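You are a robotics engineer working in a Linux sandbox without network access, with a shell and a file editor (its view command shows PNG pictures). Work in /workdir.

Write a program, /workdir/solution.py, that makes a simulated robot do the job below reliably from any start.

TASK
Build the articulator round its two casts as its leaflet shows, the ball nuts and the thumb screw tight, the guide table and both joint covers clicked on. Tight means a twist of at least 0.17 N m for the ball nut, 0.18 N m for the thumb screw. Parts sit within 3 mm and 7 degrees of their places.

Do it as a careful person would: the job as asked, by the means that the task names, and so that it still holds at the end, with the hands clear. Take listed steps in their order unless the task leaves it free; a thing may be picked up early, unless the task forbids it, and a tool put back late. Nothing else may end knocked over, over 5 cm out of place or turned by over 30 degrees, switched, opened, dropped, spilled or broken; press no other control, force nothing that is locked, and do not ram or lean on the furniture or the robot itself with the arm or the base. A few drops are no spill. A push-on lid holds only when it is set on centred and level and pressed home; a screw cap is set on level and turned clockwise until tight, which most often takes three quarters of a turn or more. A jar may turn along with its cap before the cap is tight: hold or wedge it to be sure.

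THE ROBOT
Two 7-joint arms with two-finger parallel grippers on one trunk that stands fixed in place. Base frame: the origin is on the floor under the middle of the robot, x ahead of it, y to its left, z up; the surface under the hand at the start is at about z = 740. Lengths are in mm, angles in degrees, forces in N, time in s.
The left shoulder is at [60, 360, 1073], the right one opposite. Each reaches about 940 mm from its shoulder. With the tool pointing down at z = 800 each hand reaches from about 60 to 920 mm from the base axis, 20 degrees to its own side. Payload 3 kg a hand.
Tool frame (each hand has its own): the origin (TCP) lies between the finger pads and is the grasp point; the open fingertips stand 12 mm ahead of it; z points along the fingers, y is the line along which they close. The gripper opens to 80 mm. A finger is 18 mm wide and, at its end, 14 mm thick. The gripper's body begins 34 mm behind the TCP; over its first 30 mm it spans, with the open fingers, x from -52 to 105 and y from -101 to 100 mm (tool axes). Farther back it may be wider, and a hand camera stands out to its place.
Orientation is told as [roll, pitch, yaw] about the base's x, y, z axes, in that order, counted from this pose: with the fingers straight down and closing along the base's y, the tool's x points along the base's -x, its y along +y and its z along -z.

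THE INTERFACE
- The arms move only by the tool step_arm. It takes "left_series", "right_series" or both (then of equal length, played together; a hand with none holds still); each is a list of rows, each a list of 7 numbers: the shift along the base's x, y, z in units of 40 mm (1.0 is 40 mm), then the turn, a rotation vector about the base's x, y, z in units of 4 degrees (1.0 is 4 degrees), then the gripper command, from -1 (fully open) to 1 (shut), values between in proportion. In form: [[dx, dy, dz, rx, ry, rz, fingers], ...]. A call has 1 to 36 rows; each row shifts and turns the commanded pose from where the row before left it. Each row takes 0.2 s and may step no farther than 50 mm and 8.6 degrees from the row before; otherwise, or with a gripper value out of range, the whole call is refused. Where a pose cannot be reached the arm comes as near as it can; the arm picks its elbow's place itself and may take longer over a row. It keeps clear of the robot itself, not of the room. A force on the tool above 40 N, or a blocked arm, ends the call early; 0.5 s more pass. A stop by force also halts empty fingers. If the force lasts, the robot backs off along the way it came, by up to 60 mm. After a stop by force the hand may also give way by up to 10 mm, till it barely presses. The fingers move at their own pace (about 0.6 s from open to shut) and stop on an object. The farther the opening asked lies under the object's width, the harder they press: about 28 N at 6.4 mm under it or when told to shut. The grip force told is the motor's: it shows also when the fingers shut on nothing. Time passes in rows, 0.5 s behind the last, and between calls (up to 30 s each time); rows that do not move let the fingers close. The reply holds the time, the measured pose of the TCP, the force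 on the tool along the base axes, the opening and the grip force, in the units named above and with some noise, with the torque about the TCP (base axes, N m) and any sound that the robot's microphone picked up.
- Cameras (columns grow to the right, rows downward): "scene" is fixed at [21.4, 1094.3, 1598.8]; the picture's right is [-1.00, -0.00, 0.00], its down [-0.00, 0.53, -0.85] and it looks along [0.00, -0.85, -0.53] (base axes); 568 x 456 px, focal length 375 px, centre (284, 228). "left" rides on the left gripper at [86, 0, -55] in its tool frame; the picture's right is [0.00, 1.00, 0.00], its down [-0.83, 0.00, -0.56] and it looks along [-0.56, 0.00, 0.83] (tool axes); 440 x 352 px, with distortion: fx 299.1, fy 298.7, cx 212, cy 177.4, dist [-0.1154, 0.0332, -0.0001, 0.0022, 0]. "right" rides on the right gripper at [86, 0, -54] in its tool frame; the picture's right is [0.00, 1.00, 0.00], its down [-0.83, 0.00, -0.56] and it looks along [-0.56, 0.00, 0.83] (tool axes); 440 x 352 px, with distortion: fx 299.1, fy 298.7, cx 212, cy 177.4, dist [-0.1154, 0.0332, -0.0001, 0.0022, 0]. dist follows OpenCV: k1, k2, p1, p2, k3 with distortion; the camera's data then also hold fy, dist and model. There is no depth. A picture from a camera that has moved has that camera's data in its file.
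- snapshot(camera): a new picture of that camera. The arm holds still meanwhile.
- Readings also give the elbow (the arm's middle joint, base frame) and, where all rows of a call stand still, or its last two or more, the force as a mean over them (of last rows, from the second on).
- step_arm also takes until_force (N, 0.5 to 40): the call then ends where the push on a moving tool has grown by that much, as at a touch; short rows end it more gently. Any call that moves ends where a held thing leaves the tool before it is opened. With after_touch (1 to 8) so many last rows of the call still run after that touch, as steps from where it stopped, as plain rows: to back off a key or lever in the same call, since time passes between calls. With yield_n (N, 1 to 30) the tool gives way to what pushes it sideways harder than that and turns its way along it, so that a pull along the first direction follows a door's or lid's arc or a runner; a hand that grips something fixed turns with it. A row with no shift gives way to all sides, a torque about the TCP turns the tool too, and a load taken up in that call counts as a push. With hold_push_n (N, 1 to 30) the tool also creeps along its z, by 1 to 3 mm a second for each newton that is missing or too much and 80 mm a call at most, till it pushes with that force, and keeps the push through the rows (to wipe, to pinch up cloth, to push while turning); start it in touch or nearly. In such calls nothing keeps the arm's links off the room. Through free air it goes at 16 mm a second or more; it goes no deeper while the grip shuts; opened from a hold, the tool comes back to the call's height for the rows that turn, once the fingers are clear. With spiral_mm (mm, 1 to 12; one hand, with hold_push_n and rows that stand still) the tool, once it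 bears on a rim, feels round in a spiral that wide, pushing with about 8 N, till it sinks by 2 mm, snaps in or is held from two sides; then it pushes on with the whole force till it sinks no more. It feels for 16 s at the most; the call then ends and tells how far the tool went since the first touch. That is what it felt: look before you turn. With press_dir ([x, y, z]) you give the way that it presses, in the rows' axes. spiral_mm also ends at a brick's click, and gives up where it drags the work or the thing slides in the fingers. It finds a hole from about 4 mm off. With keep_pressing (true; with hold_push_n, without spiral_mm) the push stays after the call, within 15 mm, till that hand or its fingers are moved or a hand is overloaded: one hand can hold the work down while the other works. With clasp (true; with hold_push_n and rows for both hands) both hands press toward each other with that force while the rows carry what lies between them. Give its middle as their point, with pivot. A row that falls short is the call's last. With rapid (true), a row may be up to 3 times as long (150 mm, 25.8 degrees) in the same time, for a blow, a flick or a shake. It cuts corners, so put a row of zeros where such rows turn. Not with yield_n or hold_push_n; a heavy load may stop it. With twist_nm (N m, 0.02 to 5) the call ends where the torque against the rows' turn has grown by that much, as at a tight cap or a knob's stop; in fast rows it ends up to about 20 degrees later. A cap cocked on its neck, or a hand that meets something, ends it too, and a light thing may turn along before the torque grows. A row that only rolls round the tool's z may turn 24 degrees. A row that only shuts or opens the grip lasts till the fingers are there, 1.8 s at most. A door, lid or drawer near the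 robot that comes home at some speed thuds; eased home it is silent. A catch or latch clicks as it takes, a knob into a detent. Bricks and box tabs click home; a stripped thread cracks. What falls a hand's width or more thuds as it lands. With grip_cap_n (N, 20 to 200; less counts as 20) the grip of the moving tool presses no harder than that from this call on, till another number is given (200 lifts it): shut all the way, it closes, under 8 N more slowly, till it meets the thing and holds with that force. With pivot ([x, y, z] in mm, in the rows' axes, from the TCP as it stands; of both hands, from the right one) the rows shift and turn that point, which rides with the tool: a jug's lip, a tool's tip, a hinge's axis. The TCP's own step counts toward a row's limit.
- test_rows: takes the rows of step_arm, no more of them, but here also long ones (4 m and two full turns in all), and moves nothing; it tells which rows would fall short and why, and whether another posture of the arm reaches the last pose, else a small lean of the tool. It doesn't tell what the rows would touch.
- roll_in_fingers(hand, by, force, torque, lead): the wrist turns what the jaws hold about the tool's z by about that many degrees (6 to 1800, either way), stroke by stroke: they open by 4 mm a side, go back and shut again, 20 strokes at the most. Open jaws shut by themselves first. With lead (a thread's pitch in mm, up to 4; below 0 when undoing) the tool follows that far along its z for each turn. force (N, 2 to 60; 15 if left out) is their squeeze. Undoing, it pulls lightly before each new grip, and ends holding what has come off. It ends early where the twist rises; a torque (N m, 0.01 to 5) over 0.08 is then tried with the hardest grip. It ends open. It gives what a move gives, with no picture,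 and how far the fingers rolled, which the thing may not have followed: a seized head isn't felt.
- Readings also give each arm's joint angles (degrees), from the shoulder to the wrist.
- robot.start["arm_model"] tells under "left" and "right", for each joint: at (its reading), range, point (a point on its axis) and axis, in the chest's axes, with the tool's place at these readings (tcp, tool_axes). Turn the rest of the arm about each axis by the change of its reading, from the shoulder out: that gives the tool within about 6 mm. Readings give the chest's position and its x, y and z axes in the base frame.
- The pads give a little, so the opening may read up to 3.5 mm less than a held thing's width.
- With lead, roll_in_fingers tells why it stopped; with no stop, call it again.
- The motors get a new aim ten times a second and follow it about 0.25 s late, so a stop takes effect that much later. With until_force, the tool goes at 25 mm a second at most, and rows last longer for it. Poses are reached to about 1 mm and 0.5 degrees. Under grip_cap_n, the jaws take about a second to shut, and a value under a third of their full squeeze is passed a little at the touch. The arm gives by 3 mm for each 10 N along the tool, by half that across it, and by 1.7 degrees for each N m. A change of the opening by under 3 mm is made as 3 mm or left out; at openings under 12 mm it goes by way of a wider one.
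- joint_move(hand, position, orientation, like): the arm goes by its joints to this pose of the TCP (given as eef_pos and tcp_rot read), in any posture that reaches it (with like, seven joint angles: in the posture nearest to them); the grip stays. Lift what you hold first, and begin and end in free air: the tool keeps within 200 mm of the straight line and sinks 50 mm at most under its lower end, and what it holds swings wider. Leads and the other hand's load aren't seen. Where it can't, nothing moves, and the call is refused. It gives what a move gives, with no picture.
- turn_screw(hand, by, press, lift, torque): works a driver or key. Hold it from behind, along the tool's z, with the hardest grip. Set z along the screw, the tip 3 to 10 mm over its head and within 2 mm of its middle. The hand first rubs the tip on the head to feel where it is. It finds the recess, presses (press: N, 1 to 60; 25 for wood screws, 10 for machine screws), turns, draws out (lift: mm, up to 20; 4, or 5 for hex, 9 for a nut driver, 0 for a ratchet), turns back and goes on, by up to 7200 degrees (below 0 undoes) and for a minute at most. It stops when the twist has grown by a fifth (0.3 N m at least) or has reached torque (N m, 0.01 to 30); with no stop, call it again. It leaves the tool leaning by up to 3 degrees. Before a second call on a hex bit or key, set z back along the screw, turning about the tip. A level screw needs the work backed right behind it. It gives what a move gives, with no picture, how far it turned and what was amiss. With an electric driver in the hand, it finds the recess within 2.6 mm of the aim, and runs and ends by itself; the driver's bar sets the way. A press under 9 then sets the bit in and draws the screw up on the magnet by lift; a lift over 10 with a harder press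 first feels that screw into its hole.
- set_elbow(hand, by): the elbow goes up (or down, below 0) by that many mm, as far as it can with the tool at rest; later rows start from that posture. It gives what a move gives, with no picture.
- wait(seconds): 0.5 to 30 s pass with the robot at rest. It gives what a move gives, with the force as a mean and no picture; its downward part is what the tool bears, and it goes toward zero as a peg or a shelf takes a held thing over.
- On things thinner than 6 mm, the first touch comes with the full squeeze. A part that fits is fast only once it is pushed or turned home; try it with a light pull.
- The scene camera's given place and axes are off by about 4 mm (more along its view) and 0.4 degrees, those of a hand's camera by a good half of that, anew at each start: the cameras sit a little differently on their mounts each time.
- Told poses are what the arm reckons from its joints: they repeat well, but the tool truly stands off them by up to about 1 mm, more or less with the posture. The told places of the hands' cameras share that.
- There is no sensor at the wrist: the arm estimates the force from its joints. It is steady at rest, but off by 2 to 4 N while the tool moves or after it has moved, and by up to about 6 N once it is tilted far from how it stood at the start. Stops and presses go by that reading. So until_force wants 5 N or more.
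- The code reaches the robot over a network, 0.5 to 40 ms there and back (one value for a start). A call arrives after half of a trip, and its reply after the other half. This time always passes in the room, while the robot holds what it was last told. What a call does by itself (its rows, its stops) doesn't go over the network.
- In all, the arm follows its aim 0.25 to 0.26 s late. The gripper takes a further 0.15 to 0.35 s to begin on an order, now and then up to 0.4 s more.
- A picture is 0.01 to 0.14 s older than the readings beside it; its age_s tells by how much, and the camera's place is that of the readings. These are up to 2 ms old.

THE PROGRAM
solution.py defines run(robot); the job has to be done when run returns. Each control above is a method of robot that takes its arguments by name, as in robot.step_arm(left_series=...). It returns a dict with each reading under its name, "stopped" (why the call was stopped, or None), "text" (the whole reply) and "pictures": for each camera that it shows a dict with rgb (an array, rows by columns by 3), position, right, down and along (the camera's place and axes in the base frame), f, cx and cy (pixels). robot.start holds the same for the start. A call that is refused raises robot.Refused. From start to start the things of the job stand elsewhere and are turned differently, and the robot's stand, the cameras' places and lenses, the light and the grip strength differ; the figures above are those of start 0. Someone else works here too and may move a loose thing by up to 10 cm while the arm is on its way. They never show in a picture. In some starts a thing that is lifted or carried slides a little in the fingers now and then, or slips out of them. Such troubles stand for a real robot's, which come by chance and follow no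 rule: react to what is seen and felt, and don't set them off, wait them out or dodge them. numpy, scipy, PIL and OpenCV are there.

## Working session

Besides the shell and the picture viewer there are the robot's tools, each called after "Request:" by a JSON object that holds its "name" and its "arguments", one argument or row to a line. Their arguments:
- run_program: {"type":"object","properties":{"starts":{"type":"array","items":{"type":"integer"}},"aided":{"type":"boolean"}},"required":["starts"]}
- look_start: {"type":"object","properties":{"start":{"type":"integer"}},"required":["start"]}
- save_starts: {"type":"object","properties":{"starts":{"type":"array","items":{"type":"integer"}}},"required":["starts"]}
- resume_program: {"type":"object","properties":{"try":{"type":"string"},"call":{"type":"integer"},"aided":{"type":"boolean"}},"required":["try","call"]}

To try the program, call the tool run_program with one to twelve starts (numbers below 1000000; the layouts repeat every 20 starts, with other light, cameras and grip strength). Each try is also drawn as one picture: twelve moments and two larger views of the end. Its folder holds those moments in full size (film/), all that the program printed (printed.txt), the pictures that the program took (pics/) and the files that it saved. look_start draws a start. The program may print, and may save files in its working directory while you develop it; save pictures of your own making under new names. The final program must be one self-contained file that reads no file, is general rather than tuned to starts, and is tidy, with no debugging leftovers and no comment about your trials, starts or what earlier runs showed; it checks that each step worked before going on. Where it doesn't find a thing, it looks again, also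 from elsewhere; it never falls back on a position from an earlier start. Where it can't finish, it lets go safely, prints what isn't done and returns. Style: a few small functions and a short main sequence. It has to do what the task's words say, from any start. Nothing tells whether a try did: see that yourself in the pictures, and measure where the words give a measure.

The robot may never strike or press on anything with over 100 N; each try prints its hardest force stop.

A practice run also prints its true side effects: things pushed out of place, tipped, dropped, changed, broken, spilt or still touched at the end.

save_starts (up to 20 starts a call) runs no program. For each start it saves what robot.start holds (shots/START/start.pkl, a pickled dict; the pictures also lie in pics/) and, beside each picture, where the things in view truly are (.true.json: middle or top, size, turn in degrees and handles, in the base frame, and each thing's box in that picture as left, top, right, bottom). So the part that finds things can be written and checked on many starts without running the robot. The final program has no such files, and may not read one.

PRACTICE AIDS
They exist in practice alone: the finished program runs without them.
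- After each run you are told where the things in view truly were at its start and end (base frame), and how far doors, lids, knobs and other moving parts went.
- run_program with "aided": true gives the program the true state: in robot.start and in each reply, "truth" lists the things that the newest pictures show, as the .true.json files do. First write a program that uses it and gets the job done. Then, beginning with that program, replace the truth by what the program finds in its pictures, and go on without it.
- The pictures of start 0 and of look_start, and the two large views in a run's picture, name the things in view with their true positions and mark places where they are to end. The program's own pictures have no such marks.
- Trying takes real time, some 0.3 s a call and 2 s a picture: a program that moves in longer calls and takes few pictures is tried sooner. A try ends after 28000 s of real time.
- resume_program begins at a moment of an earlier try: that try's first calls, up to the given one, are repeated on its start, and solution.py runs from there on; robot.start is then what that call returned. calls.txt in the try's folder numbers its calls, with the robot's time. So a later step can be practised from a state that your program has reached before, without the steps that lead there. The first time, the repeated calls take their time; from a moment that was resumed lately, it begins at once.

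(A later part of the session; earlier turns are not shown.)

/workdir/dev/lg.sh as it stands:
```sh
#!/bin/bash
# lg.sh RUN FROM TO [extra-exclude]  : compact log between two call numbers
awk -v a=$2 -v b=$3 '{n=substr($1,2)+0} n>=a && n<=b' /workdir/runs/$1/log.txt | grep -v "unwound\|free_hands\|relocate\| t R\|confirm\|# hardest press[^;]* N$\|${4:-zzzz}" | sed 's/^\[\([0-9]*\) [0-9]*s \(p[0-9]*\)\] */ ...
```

Request:
{"name": "run_program", "arguments": {
  "starts": [220,221,222,223,224,226,229,233,235,237,238,247],
  "aided": true
}}

```text
start 220: the program ran to its end; ended at 1448 s after 812 calls; force stops 0; side effects: none; picture: runs/045_start220/film.png
truly, at the start (base frame, mm): lower articulator frame middle [580.0, -136.0, 791.0], turned -94.0 degrees; articulator pillar middle [725.0, -296.0, 799.0], turned -88.0 degrees; articulator pillar middle [727.0, -345.0, 799.0], turned -88.0 degrees; articulator crossbar middle [670.0, 45.0, 745.0], turned -90.0 degrees; lower mounting plate middle [435.0, -67.0, 747.0], turned -177.0 degrees; mounted lower cast middle [638.0, -301.0, 757.0], turned -43.0 degrees; wax bite record middle [806.0, -395.0, 744.0], turned 76.0 degrees; mounted upper cast middle [580.0, -400.0, 759.0], turned -100.0 degrees; upper mounting plate middle [531.0, -266.0, 745.0], turned -64.0 degrees; upper articulator frame middle [552.0, 65.0, 745.0], turned -98.0 degrees; incisal pin middle [727.0, -394.0, 804.0], turned -88.0 degrees; ball nut middle [330.0, 67.0, 752.0], turned -117.0 degrees; ball nut middle [440.0, -232.0, 752.0], turned 10.0 degrees; incisal guide table middle [732.0, 74.0, 749.0], turned 179.0 degrees; thumb screw middle [638.0, -19.0, 750.0], turned -21.0 degrees; joint cover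 middle [365.0, -50.0, 747.0], turned 88.0 degrees
truly, at the end (base frame, mm): lower articulator frame middle [576.0, -135.0, 791.0], turned -95.0 degrees; articulator pillar middle [648.0, -87.0, 790.0], turned -67.0 degrees; articulator pillar middle [638.0, -196.0, 790.0], turned -42.0 degrees; articulator crossbar middle [643.0, -141.0, 828.0], turned -95.0 degrees; lower mounting plate middle [583.0, -136.0, 764.0], turned -96.0 degrees; mounted lower cast middle [582.0, -136.0, 783.0], turned -96.0 degrees; wax bite record middle [581.0, -136.0, 801.0], turned -97.0 degrees; mounted upper cast middle [581.0, -136.0, 821.0], turned -100.0 degrees; upper mounting plate middle [582.0, -136.0, 840.0], turned -102.0 degrees; upper articulator frame middle [576.0, -135.0, 849.0], turned -95.0 degrees; incisal pin middle [511.0, -129.0, 827.0], turned -62.0 degrees; ball nut middle [638.0, -196.0, 845.0], turned -178.0 degrees; ball nut middle [648.0, -86.0, 845.0], turned 19.0 degrees; incisal guide table middle [511.0, -129.0, 758.0], turned 147.0 degrees; thumb screw middle [582.0, -136.0, 854.0], turned -97.0 degrees; joint cover middle [637.0, -196.0, 862.0], turned 48.0 degrees
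Blue plate: the blue plate is not where it lay.
Wax bite: it does not sit in its place.
The articulator is built.

start 221: the program ran to its end; ended at 1135 s after 715 calls; force stops 0; side effects: none; picture: runs/045_start221/film.png
truly, at the start (base frame, mm): lower articulator frame middle [574.0, 21.0, 791.0], turned 88.0 degrees; articulator pillar middle [671.0, -160.0, 799.0], turned -91.0 degrees; articulator pillar middle [671.0, -210.0, 799.0], turned -91.0 degrees; articulator crossbar middle [681.0, 195.0, 745.0], turned -87.0 degrees; lower mounting plate middle [403.0, 4.0, 747.0], turned 25.0 degrees; mounted lower cast middle [521.0, -115.0, 757.0], turned 27.0 degrees; wax bite record middle [727.0, -78.0, 744.0], turned -77.0 degrees; mounted upper cast middle [503.0, -255.0, 759.0], turned 42.0 degrees; upper mounting plate middle [373.0, -199.0, 745.0], turned -167.0 degrees; upper articulator frame middle [556.0, 197.0, 745.0], turned -92.0 degrees; incisal pin middle [670.0, -259.0, 804.0], turned -91.0 degrees; ball nut middle [743.0, 10.0, 752.0], turned 173.0 degrees; incisal guide table middle [672.0, -93.0, 749.0], turned -89.0 degrees; thumb screw middle [830.0, -253.0, 758.0], turned 0.0 degrees; joint cover middle [627.0, 306.0, 747.0], turned -119.0 degrees; pillar rack middle [671.0, -210.0, 763.0], turned -91.0 degrees
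truly, at the end (base frame, mm): lower articulator frame middle [575.0, 17.0, 791.0], turned 87.0 degrees; articulator crossbar middle [507.0, 20.0, 828.0], turned -93.0 degrees; mounted lower cast middle [569.0, 17.0, 783.0], turned 87.0 degrees; wax bite record middle [569.0, 16.0, 801.0], turned 87.0 degrees; mounted upper cast middle [568.0, 16.0, 821.0], turned 87.0 degrees; upper mounting plate middle [567.0, 17.0, 840.0], turned -94.0 degrees; upper articulator frame middle [574.0, 17.0, 849.0], turned 87.0 degrees; incisal pin middle [639.0, 14.0, 827.0], turned -65.0 degrees; incisal guide table middle [639.0, 14.0, 758.0], turned -103.0 degrees; thumb screw middle [567.0, 17.0, 854.0], turned -29.0 degrees; joint cover middle [505.0, -35.0, 862.0], turned -168.0 degrees; joint cover middle [510.0, 75.0, 862.0], turned 38.0 degrees; flask clamp base middle [550.0, -605.0, 771.0], turned -90.0 degrees; lower flask half middle [495.0, -453.0, 755.0], turned -90.0 degrees; lower flask half middle [582.0, -453.0, 755.0], turned -90.0 degrees; pressure plate middle [642.0, -605.0, 750.0], turned -90.0 degrees
Crossbar: the crossbar is not where it lay.
The articulator is built.

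start 222: the program ran to its end; ended at 1213 s after 718 calls; force stops 0; side effects: none; picture: runs/045_start222/film.png
truly, at the start (base frame, mm): lower articulator frame middle [579.0, -75.0, 791.0], turned -91.0 degrees; articulator pillar middle [717.0, -224.0, 799.0], turned -105.0 degrees; articulator pillar middle [704.0, -272.0, 799.0], turned -105.0 degrees; articulator crossbar middle [641.0, 124.0, 745.0], turned -91.0 degrees; lower mounting plate middle [391.0, -161.0, 747.0], turned 122.0 degrees; mounted lower cast middle [320.0, -299.0, 757.0], turned 149.0 degrees; wax bite record middle [714.0, -139.0, 744.0], turned 76.0 degrees; mounted upper cast middle [587.0, -199.0, 759.0], turned -93.0 degrees; upper mounting plate middle [445.0, -267.0, 745.0], turned 30.0 degrees; upper articulator frame middle [531.0, 102.0, 745.0], turned -92.0 degrees; incisal pin middle [691.0, -319.0, 804.0], turned -105.0 degrees; ball nut middle [410.0, -44.0, 752.0], turned -25.0 degrees; ball nut middle [386.0, 88.0, 752.0], turned 131.0 degrees; incisal guide table middle [440.0, -107.0, 749.0], turned 36.0 degrees; thumb screw middle [419.0, 150.0, 758.0], turned -179.0 degrees; joint cover middle [703.0, 141.0, 747.0], turned 167.0 degrees
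truly, at the end (base frame, mm): lower articulator frame middle [586.0, -65.0, 791.0], turned -101.0 degrees; articulator pillar middle [663.0, -24.0, 790.0], turned -85.0 degrees; articulator crossbar middle [652.0, -78.0, 828.0], turned -101.0 degrees; mounted lower cast middle [594.0, -67.0, 783.0], turned -102.0 degrees; mounted upper cast middle [593.0, -67.0, 821.0], turned -102.0 degrees; upper mounting plate middle [594.0, -67.0, 840.0], turned 77.0 degrees; upper articulator frame middle [587.0, -65.0, 849.0], turned -101.0 degrees; ball nut middle [642.0, -132.0, 845.0], turned 124.0 degrees; thumb screw middle [594.0, -67.0, 854.0], turned -111.0 degrees; joint cover middle [663.0, -24.0, 862.0], turned 141.0 degrees; joint cover middle [642.0, -132.0, 862.0], turned -49.0 degrees; lower flask half middle [495.0, -553.0, 755.0], turned -90.0 degrees; flask clamp base middle [550.0, -705.0, 771.0], turned -90.0 degrees; bridge mould middle [495.0, -450.0, 753.0], turned -90.0 degrees; lower flask half middle [582.0, -553.0, 755.0], turned -90.0 degrees; bridge mould middle [582.0, -450.0, 753.0], turned -90.0 degrees
Ball nut: stopped in row 8 (right hand): the held thing left the tool; the commanded pose is now the measured one.
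The articulator is built.

start 223: the program ran to its end; ended at 1287 s after 750 calls; force stops 0; side effects: none; picture: runs/045_start223/film.png
truly, at the start (base frame, mm): lower articulator frame middle [573.0, -76.0, 791.0], turned -86.0 degrees; articulator pillar middle [731.0, -237.0, 799.0], turned -90.0 degrees; articulator pillar middle [731.0, -287.0, 799.0], turned -90.0 degrees; articulator crossbar middle [659.0, 88.0, 745.0], turned -94.0 degrees; lower mounting plate middle [616.0, -311.0, 747.0], turned 50.0 degrees; mounted lower cast middle [612.0, -205.0, 757.0], turned 103.0 degrees; wax bite record middle [709.0, -159.0, 744.0], turned -84.0 degrees; mounted upper cast middle [346.0, -159.0, 759.0], turned 44.0 degrees; upper mounting plate middle [463.0, -254.0, 745.0], turned 74.0 degrees; upper articulator frame middle [542.0, 158.0, 745.0], turned 176.0 degrees; incisal pin middle [730.0, -336.0, 804.0], turned -90.0 degrees; ball nut middle [751.0, 176.0, 752.0], turned -134.0 degrees; incisal guide table middle [731.0, -184.0, 755.0], turned 140.0 degrees; thumb screw middle [403.0, 90.0, 758.0], turned 138.0 degrees; joint cover middle [724.0, -82.0, 747.0], turned -116.0 degrees; joint cover middle [434.0, -94.0, 747.0], turned 3.0 degrees
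truly, at the end (base frame, mm): lower articulator frame middle [571.0, -74.0, 791.0], turned -90.0 degrees; articulator pillar middle [639.0, -20.0, 790.0], turned -74.0 degrees; articulator crossbar middle [639.0, -75.0, 828.0], turned -91.0 degrees; mounted lower cast middle [579.0, -75.0, 783.0], turned -90.0 degrees; wax bite record middle [577.0, -75.0, 801.0], turned -89.0 degrees; mounted upper cast middle [578.0, -75.0, 821.0], turned -88.0 degrees; upper mounting plate middle [578.0, -76.0, 840.0], turned 90.0 degrees; upper articulator frame middle [572.0, -75.0, 849.0], turned -91.0 degrees; ball nut middle [638.0, -130.0, 845.0], turned 133.0 degrees; incisal guide table middle [507.0, -74.0, 758.0], turned 35.0 degrees; thumb screw middle [578.0, -76.0, 854.0], turned -81.0 degrees; joint cover middle [638.0, -130.0, 862.0], turned -31.0 degrees; joint cover middle [639.0, -20.0, 862.0], turned 56.0 degrees; lower flask half middle [495.0, -503.0, 755.0], turned -90.0 degrees; flask clamp base middle [550.0, -655.0, 771.0], turned -90.0 degrees; lower flask half middle [582.0, -503.0, 755.0], turned -90.0 degrees
Ball nut: stopped in row 11 (right hand): the held thing left the tool; the commanded pose is now the measured one.
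Upper frame: it does not come to rest in its place.
The articulator is built.

start 224: the program ran to its end; ended at 1235 s after 729 calls; force stops 0; side effects: none; picture: runs/045_start224/film.png
truly, at the start (base frame, mm): lower articulator frame middle [581.0, -52.0, 791.0], turned -94.0 degrees; articulator pillar middle [680.0, -227.0, 799.0], turned -94.0 degrees; articulator pillar middle [677.0, -277.0, 799.0], turned -94.0 degrees; articulator crossbar middle [661.0, 125.0, 745.0], turned -87.0 degrees; lower mounting plate middle [727.0, -106.0, 747.0], turned -133.0 degrees; mounted lower cast middle [585.0, -194.0, 757.0], turned -74.0 degrees; wax bite record middle [430.0, 10.0, 744.0], turned 138.0 degrees; mounted upper cast middle [571.0, -293.0, 759.0], turned -97.0 degrees; upper mounting plate middle [481.0, -297.0, 745.0], turned -141.0 degrees; upper articulator frame middle [541.0, 161.0, 745.0], turned -90.0 degrees; incisal pin middle [673.0, -325.0, 804.0], turned -94.0 degrees; ball nut middle [281.0, 144.0, 752.0], turned 43.0 degrees; ball nut middle [437.0, -89.0, 752.0], turned -42.0 degrees; incisal guide table middle [692.0, 188.0, 749.0], turned -126.0 degrees; thumb screw middle [768.0, 130.0, 758.0], turned -33.0 degrees; joint cover middle [403.0, 123.0, 747.0], turned 119.0 degrees
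truly, at the end (base frame, mm): lower articulator frame middle [582.0, -50.0, 791.0], turned -96.0 degrees; articulator pillar middle [654.0, -3.0, 790.0], turned -88.0 degrees; articulator pillar middle [642.0, -112.0, 790.0], turned -52.0 degrees; articulator crossbar middle [648.0, -58.0, 828.0], turned -96.0 degrees; lower mounting plate middle [589.0, -51.0, 764.0], turned -97.0 degrees; mounted lower cast middle [589.0, -51.0, 783.0], turned -96.0 degrees; wax bite record middle [588.0, -51.0, 801.0], turned -96.0 degrees; mounted upper cast middle [588.0, -51.0, 821.0], turned -94.0 degrees; upper mounting plate middle [590.0, -51.0, 840.0], turned -94.0 degrees; upper articulator frame middle [583.0, -50.0, 849.0], turned -97.0 degrees; incisal pin middle [517.0, -42.0, 827.0], turned -96.0 degrees; ball nut middle [643.0, -112.0, 845.0], turned -70.0 degrees; incisal guide table middle [517.0, -43.0, 758.0], turned -101.0 degrees; thumb screw middle [590.0, -51.0, 854.0], turned -32.0 degrees; joint cover middle [655.0, -3.0, 862.0], turned 79.0 degrees; joint cover middle [642.0, -112.0, 862.0], turned 89.0 degrees
The articulator is built.

start 226: the program ran to its end; ended at 1137 s after 665 calls; force stops 0; side effects: none; picture: runs/045_start226/film.png
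truly, at the start (base frame, mm): lower articulator frame middle [573.0, -103.0, 791.0], turned -92.0 degrees; articulator pillar middle [721.0, -284.0, 799.0], turned -80.0 degrees; articulator pillar middle [730.0, -334.0, 799.0], turned -80.0 degrees; articulator crossbar middle [659.0, 149.0, 745.0], turned -93.0 degrees; lower mounting plate middle [446.0, -314.0, 747.0], turned 145.0 degrees; mounted lower cast middle [634.0, -233.0, 757.0], turned -93.0 degrees; wax bite record middle [724.0, -184.0, 744.0], turned -80.0 degrees; mounted upper cast middle [584.0, -327.0, 759.0], turned -78.0 degrees; upper mounting plate middle [373.0, -162.0, 745.0], turned -83.0 degrees; upper articulator frame middle [537.0, 79.0, 745.0], turned 86.0 degrees; incisal pin middle [738.0, -382.0, 804.0], turned -80.0 degrees; ball nut middle [408.0, -29.0, 752.0], turned -48.0 degrees; incisal guide table middle [645.0, 22.0, 749.0], turned -105.0 degrees; thumb screw middle [722.0, -116.0, 758.0], turned -81.0 degrees; joint cover middle [724.0, 152.0, 747.0], turned -159.0 degrees; joint cover middle [417.0, 39.0, 747.0], turned 138.0 degrees
truly, at the end (base frame, mm): lower articulator frame middle [572.0, -101.0, 791.0], turned -95.0 degrees; articulator pillar middle [644.0, -52.0, 790.0], turned -57.0 degrees; articulator pillar middle [634.0, -162.0, 790.0], turned -42.0 degrees; articulator crossbar middle [639.0, -107.0, 828.0], turned -96.0 degrees; mounted lower cast middle [579.0, -102.0, 783.0], turned -96.0 degrees; mounted upper cast middle [578.0, -102.0, 821.0], turned -98.0 degrees; upper mounting plate middle [578.0, -103.0, 840.0], turned -99.0 degrees; upper articulator frame middle [572.0, -101.0, 849.0], turned -95.0 degrees; incisal pin middle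 [507.0, -96.0, 827.0], turned -48.0 degrees; ball nut middle [634.0, -162.0, 845.0], turned -75.0 degrees; incisal guide table middle [508.0, -95.0, 758.0], turned -116.0 degrees; thumb screw middle [578.0, -103.0, 854.0], turned 65.0 degrees; joint cover middle [634.0, -162.0, 862.0], turned 146.0 degrees; joint cover middle [644.0, -53.0, 862.0], turned 144.0 degrees; lower flask half middle [495.0, -553.0, 755.0], turned -90.0 degrees; flask clamp base middle [550.0, -705.0, 771.0], turned -90.0 degrees
Thumb screw: the thumb screw is not where it lay.
The articulator is built.

start 229: the program ran to its end; ended at 1205 s after 679 calls; force stops 0; side effects: none; picture: runs/045_start229/film.png
truly, at the start (base frame, mm): lower articulator frame middle [577.0, -204.0, 791.0], turned -82.0 degrees; articulator pillar middle [725.0, -386.0, 799.0], turned -89.0 degrees; articulator pillar middle [726.0, -436.0, 799.0], turned -89.0 degrees; articulator crossbar middle [672.0, 3.0, 745.0], turned -92.0 degrees; lower mounting plate middle [315.0, -389.0, 747.0], turned 170.0 degrees; mounted lower cast middle [614.0, -334.0, 757.0], turned -9.0 degrees; wax bite record middle [419.0, -256.0, 744.0], turned 133.0 degrees; mounted upper cast middle [623.0, -453.0, 759.0], turned -54.0 degrees; upper mounting plate middle [517.0, -385.0, 745.0], turned 1.0 degrees; upper articulator frame middle [489.0, 99.0, 745.0], turned 161.0 degrees; incisal pin middle [727.0, -485.0, 804.0], turned -89.0 degrees; ball nut middle [441.0, -108.0, 752.0], turned 7.0 degrees; incisal guide table middle [555.0, -57.0, 749.0], turned 145.0 degrees; thumb screw middle [610.0, -119.0, 758.0], turned -87.0 degrees; joint cover middle [722.0, 86.0, 747.0], turned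 97.0 degrees; joint cover middle [504.0, -52.0, 747.0], turned -112.0 degrees
truly, at the end (base frame, mm): lower articulator frame middle [579.0, -202.0, 791.0], turned -81.0 degrees; articulator pillar middle [637.0, -137.0, 790.0], turned -64.0 degrees; articulator pillar middle [654.0, -246.0, 790.0], turned -138.0 degrees; articulator crossbar middle [645.0, -191.0, 828.0], turned 98.0 degrees; lower mounting plate middle [586.0, -201.0, 764.0], turned -81.0 degrees; mounted lower cast middle [586.0, -201.0, 783.0], turned -82.0 degrees; wax bite record middle [585.0, -201.0, 801.0], turned -82.0 degrees; mounted upper cast middle [585.0, -201.0, 821.0], turned -83.0 degrees; upper mounting plate middle [586.0, -201.0, 840.0], turned 97.0 degrees; upper articulator frame middle [580.0, -202.0, 849.0], turned -81.0 degrees; incisal pin middle [516.0, -212.0, 827.0], turned -49.0 degrees; ball nut middle [654.0, -246.0, 845.0], turned -26.0 degrees; ball nut middle [637.0, -137.0, 845.0], turned 171.0 degrees; incisal guide table middle [515.0, -212.0, 758.0], turned 66.0 degrees; thumb screw middle [586.0, -201.0, 854.0], turned 160.0 degrees; joint cover middle [654.0, -246.0, 862.0], turned 130.0 degrees
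The articulator is built.

start 233: the program ran to its end; ended at 1429 s after 784 calls; force stops 0; side effects: none; picture: runs/045_start233/film.png
truly, at the start (base frame, mm): lower articulator frame middle [672.0, 4.0, 791.0], turned -85.0 degrees; articulator pillar middle [822.0, -150.0, 799.0], turned -90.0 degrees; articulator pillar middle [822.0, -200.0, 799.0], turned -90.0 degrees; articulator crossbar middle [776.0, 194.0, 745.0], turned -89.0 degrees; lower mounting plate middle [595.0, -172.0, 747.0], turned -87.0 degrees; mounted lower cast middle [681.0, -140.0, 757.0], turned -95.0 degrees; wax bite record middle [822.0, -58.0, 744.0], turned -93.0 degrees; mounted upper cast middle [682.0, -229.0, 759.0], turned -94.0 degrees; upper mounting plate middle [484.0, -173.0, 745.0], turned 84.0 degrees; upper articulator frame middle [603.0, 232.0, 745.0], turned -52.0 degrees; incisal pin middle [822.0, -249.0, 804.0], turned -90.0 degrees; ball nut middle [523.0, 24.0, 752.0], turned -116.0 degrees; ball nut middle [584.0, -241.0, 752.0], turned -102.0 degrees; incisal guide table middle [771.0, 195.0, 759.0], turned -57.0 degrees; thumb screw middle [782.0, -192.0, 758.0], turned -35.0 degrees; joint cover middle [823.0, 250.0, 747.0], turned -119.0 degrees
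truly, at the end (base frame, mm): lower articulator frame middle [673.0, 3.0, 791.0], turned -86.0 degrees; articulator pillar middle [736.0, 62.0, 790.0], turned -70.0 degrees; articulator pillar middle [744.0, -47.0, 790.0], turned -40.0 degrees; articulator crossbar middle [740.0, 7.0, 828.0], turned -86.0 degrees; lower mounting plate middle [681.0, 3.0, 764.0], turned -86.0 degrees; mounted lower cast middle [680.0, 3.0, 783.0], turned -86.0 degrees; wax bite record middle [680.0, 3.0, 801.0], turned -87.0 degrees; mounted upper cast middle [680.0, 3.0, 821.0], turned -87.0 degrees; upper mounting plate middle [681.0, 3.0, 840.0], turned 91.0 degrees; upper articulator frame middle [674.0, 3.0, 849.0], turned -86.0 degrees; incisal pin middle [608.0, -2.0, 827.0], turned -72.0 degrees; ball nut middle [744.0, -47.0, 845.0], turned -151.0 degrees; ball nut middle [736.0, 62.0, 845.0], turned -99.0 degrees; incisal guide table middle [609.0, -2.0, 758.0], turned -25.0 degrees; thumb screw middle [681.0, 3.0, 854.0], turned 12.0 degrees; joint cover middle [737.0, 62.0, 862.0], turned -168.0 degrees
Upper cast: it does not sit in its place.
The articulator is built.

start 235: the program ran to its end; ended at 1265 s after 738 calls; force stops 0; side effects: none; picture: runs/045_start235/film.png
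truly, at the start (base frame, mm): lower articulator frame middle [643.0, -119.0, 791.0], turned -89.0 degrees; articulator pillar middle [759.0, -327.0, 799.0], turned -83.0 degrees; articulator pillar middle [765.0, -377.0, 799.0], turned -83.0 degrees; articulator crossbar middle [719.0, 68.0, 745.0], turned -92.0 degrees; lower mounting plate middle [372.0, -199.0, 747.0], turned -47.0 degrees; mounted lower cast middle [669.0, -249.0, 757.0], turned 112.0 degrees; wax bite record middle [775.0, -227.0, 744.0], turned -83.0 degrees; mounted upper cast middle [643.0, -374.0, 759.0], turned 173.0 degrees; upper mounting plate middle [555.0, -354.0, 745.0], turned 90.0 degrees; upper articulator frame middle [603.0, 57.0, 745.0], turned -87.0 degrees; incisal pin middle [771.0, -425.0, 804.0], turned -83.0 degrees; ball nut middle [516.0, -63.0, 752.0], turned 3.0 degrees; incisal guide table middle [759.0, -139.0, 749.0], turned 177.0 degrees; thumb screw middle [469.0, -192.0, 758.0], turned -147.0 degrees; joint cover middle [485.0, -1.0, 747.0], turned 101.0 degrees; joint cover middle [790.0, 80.0, 747.0], turned 132.0 degrees
truly, at the end (base frame, mm): lower articulator frame middle [644.0, -114.0, 791.0], turned -92.0 degrees; articulator pillar middle [710.0, -171.0, 790.0], turned -49.0 degrees; articulator crossbar middle [712.0, -117.0, 828.0], turned -92.0 degrees; mounted lower cast middle [651.0, -115.0, 783.0], turned -90.0 degrees; wax bite record middle [650.0, -115.0, 801.0], turned -90.0 degrees; mounted upper cast middle [652.0, -115.0, 821.0], turned -91.0 degrees; upper mounting plate middle [653.0, -114.0, 840.0], turned 88.0 degrees; upper articulator frame middle [645.0, -114.0, 849.0], turned -92.0 degrees; incisal pin middle [580.0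, -112.0, 827.0], turned -47.0 degrees; ball nut middle [710.0, -171.0, 845.0], turned 155.0 degrees; incisal guide table middle [579.0, -112.0, 758.0], turned -126.0 degrees; thumb screw middle [653.0, -114.0, 854.0], turned -167.0 degrees; joint cover middle [714.0, -61.0, 862.0], turned 110.0 degrees; joint cover middle [710.0, -171.0, 862.0], turned 111.0 degrees; lower flask half middle [545.0, -603.0, 755.0], turned -90.0 degrees; bridge mould middle [545.0, -500.0, 753.0], turned -90.0 degrees
Ball nut: the ball nut is not where it lay.
Ball nut: it does not come to rest in its place.
The articulator is built.

start 237: the program ran to its end; ended at 1363 s after 739 calls; force stops 0; side effects: none; picture: runs/045_start237/film.png
truly, at the start (base frame, mm): lower articulator frame middle [628.0, -142.0, 791.0], turned -72.0 degrees; articulator pillar middle [764.0, -323.0, 799.0], turned -84.0 degrees; articulator pillar middle [769.0, -373.0, 799.0], turned -84.0 degrees; articulator crossbar middle [720.0, 45.0, 745.0], turned -90.0 degrees; lower mounting plate middle [656.0, -315.0, 747.0], turned 139.0 degrees; mounted lower cast middle [470.0, -170.0, 757.0], turned 94.0 degrees; wax bite record middle [777.0, -230.0, 744.0], turned -89.0 degrees; mounted upper cast middle [353.0, -275.0, 759.0], turned -161.0 degrees; upper mounting plate middle [518.0, -311.0, 745.0], turned -71.0 degrees; upper articulator frame middle [594.0, 69.0, 745.0], turned -79.0 degrees; incisal pin middle [774.0, -421.0, 804.0], turned -84.0 degrees; ball nut middle [497.0, -79.0, 752.0], turned -11.0 degrees; incisal guide table middle [773.0, 93.0, 749.0], turned 155.0 degrees; thumb screw middle [458.0, -67.0, 758.0], turned -93.0 degrees; joint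 cover middle [775.0, -138.0, 747.0], turned -72.0 degrees; numbered cast base middle [740.0, 240.0, 757.0], turned -90.0 degrees
truly, at the end (base frame, mm): lower articulator frame middle [625.0, -134.0, 791.0], turned -77.0 degrees; articulator pillar middle [677.0, -65.0, 790.0], turned -81.0 degrees; articulator pillar middle [703.0, -172.0, 790.0], turned -142.0 degrees; articulator crossbar middle [690.0, -118.0, 828.0], turned -77.0 degrees; lower mounting plate middle [632.0, -133.0, 764.0], turned 103.0 degrees; mounted lower cast middle [632.0, -133.0, 783.0], turned -77.0 degrees; wax bite record middle [631.0, -134.0, 801.0], turned -76.0 degrees; mounted upper cast middle [632.0, -133.0, 821.0], turned -78.0 degrees; upper mounting plate middle [632.0, -134.0, 840.0], turned -78.0 degrees; upper articulator frame middle [626.0, -135.0, 849.0], turned -76.0 degrees; incisal pin middle [562.0, -150.0, 827.0], turned -53.0 degrees; ball nut middle [678.0, -65.0, 845.0], turned 63.0 degrees; ball nut middle [703.0, -172.0, 845.0], turned -103.0 degrees; incisal guide table middle [562.0, -149.0, 758.0], turned 43.0 degrees; thumb screw middle [632.0, -134.0, 854.0], turned 107.0 degrees; joint cover middle [703.0, -173.0, 862.0], turned -5.0 degrees
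Upper cast: the upper cast is not where it lay.
The articulator is built.

start 238: the program ran to its end; ended at 1186 s after 679 calls; force stops 0; side effects: none; picture: runs/045_start238/film.png
truly, at the start (base frame, mm): lower articulator frame middle [629.0, -159.0, 791.0], turned 94.0 degrees; articulator pillar middle [766.0, -309.0, 799.0], turned -84.0 degrees; articulator pillar middle [771.0, -359.0, 799.0], turned -84.0 degrees; articulator crossbar middle [710.0, 83.0, 745.0], turned -88.0 degrees; lower mounting plate middle [477.0, -302.0, 747.0], turned -154.0 degrees; mounted lower cast middle [677.0, -303.0, 757.0], turned 160.0 degrees; wax bite record middle [767.0, -195.0, 744.0], turned -100.0 degrees; mounted upper cast middle [651.0, -408.0, 759.0], turned 111.0 degrees; upper mounting plate middle [447.0, -413.0, 745.0], turned -139.0 degrees; upper articulator frame middle [575.0, 23.0, 745.0], turned 94.0 degrees; incisal pin middle [776.0, -407.0, 804.0], turned -84.0 degrees; ball nut middle [801.0, 82.0, 752.0], turned -90.0 degrees; ball nut middle [562.0, -269.0, 752.0], turned 175.0 degrees; incisal guide table middle [440.0, -71.0, 749.0], turned -64.0 degrees; thumb screw middle [576.0, 128.0, 758.0], turned -16.0 degrees; joint cover middle [493.0, -134.0, 747.0], turned -43.0 degrees
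truly, at the end (base frame, mm): lower articulator frame middle [627.0, -158.0, 791.0], turned 93.0 degrees; articulator pillar middle [563.0, -217.0, 790.0], turned -67.0 degrees; articulator crossbar middle [560.0, -162.0, 828.0], turned -87.0 degrees; mounted upper cast middle [621.0, -158.0, 821.0], turned 94.0 degrees; upper mounting plate middle [621.0, -158.0, 840.0], turned -87.0 degrees; upper articulator frame middle [626.0, -158.0, 849.0], turned 93.0 degrees; ball nut middle [562.0, -217.0, 845.0], turned -59.0 degrees; thumb screw middle [621.0, -158.0, 854.0], turned 112.0 degrees; joint cover middle [563.0, -217.0, 862.0], turned -109.0 degrees; joint cover middle [557.0, -107.0, 862.0], turned -91.0 degrees; lower flask half middle [545.0, -603.0, 755.0], turned -90.0 degrees; bridge mould middle [545.0, -500.0, 753.0], turned -90.0 degrees; flask clamp base middle [600.0, -755.0, 771.0], turned -90.0 degrees; lower flask half middle [632.0, -603.0, 755.0], turned -90.0 degrees; bridge mould middle [632.0, -500.0, 753.0], turned -90.0 degrees
The articulator is built.

start 247: the program ran to its end; ended at 1114 s after 699 calls; force stops 0; side effects: none; picture: runs/045_start247/film.png
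truly, at the start (base frame, mm): lower articulator frame middle [581.0, -40.0, 791.0], turned -88.0 degrees; articulator pillar middle [719.0, -206.0, 799.0], turned -91.0 degrees; articulator pillar middle [718.0, -256.0, 799.0], turned -91.0 degrees; articulator crossbar middle [671.0, 166.0, 745.0], turned -88.0 degrees; lower mounting plate middle [361.0, -41.0, 747.0], turned 118.0 degrees; mounted lower cast middle [501.0, -204.0, 757.0], turned 32.0 degrees; wax bite record middle [713.0, -131.0, 744.0], turned -84.0 degrees; mounted upper cast middle [408.0, -351.0, 759.0], turned -58.0 degrees; upper mounting plate middle [619.0, -213.0, 745.0], turned -137.0 degrees; upper articulator frame middle [551.0, 143.0, 745.0], turned -92.0 degrees; incisal pin middle [717.0, -304.0, 804.0], turned -91.0 degrees; ball nut middle [348.0, 178.0, 752.0], turned 3.0 degrees; ball nut middle [349.0, 87.0, 752.0], turned 176.0 degrees; incisal guide table middle [726.0, -103.0, 755.0], turned -41.0 degrees; thumb screw middle [583.0, 191.0, 758.0], turned 96.0 degrees; joint cover middle [479.0, 230.0, 747.0], turned -83.0 degrees
truly, at the end (base frame, mm): lower articulator frame middle [582.0, -39.0, 791.0], turned -89.0 degrees; articulator pillar middle [649.0, 17.0, 790.0], turned -69.0 degrees; articulator pillar middle [650.0, -93.0, 790.0], turned -46.0 degrees; articulator crossbar middle [649.0, -38.0, 828.0], turned -89.0 degrees; lower mounting plate middle [589.0, -39.0, 764.0], turned 90.0 degrees; mounted lower cast middle [589.0, -40.0, 783.0], turned -90.0 degrees; wax bite record middle [589.0, -40.0, 801.0], turned -91.0 degrees; mounted upper cast middle [589.0, -40.0, 821.0], turned -90.0 degrees; upper mounting plate middle [590.0, -41.0,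 840.0], turned -91.0 degrees; upper articulator frame middle [583.0, -40.0, 849.0], turned -89.0 degrees; incisal pin middle [517.0, -41.0, 827.0], turned -66.0 degrees; ball nut middle [648.0, 17.0, 845.0], turned -31.0 degrees; ball nut middle [650.0, -93.0, 845.0], turned 134.0 degrees; incisal guide table middle [517.0, -40.0, 758.0], turned -21.0 degrees; thumb screw middle [590.0, -41.0, 854.0], turned -52.0 degrees; joint cover middle [650.0, -94.0, 862.0], turned -115.0 degrees
The articulator is built.
```

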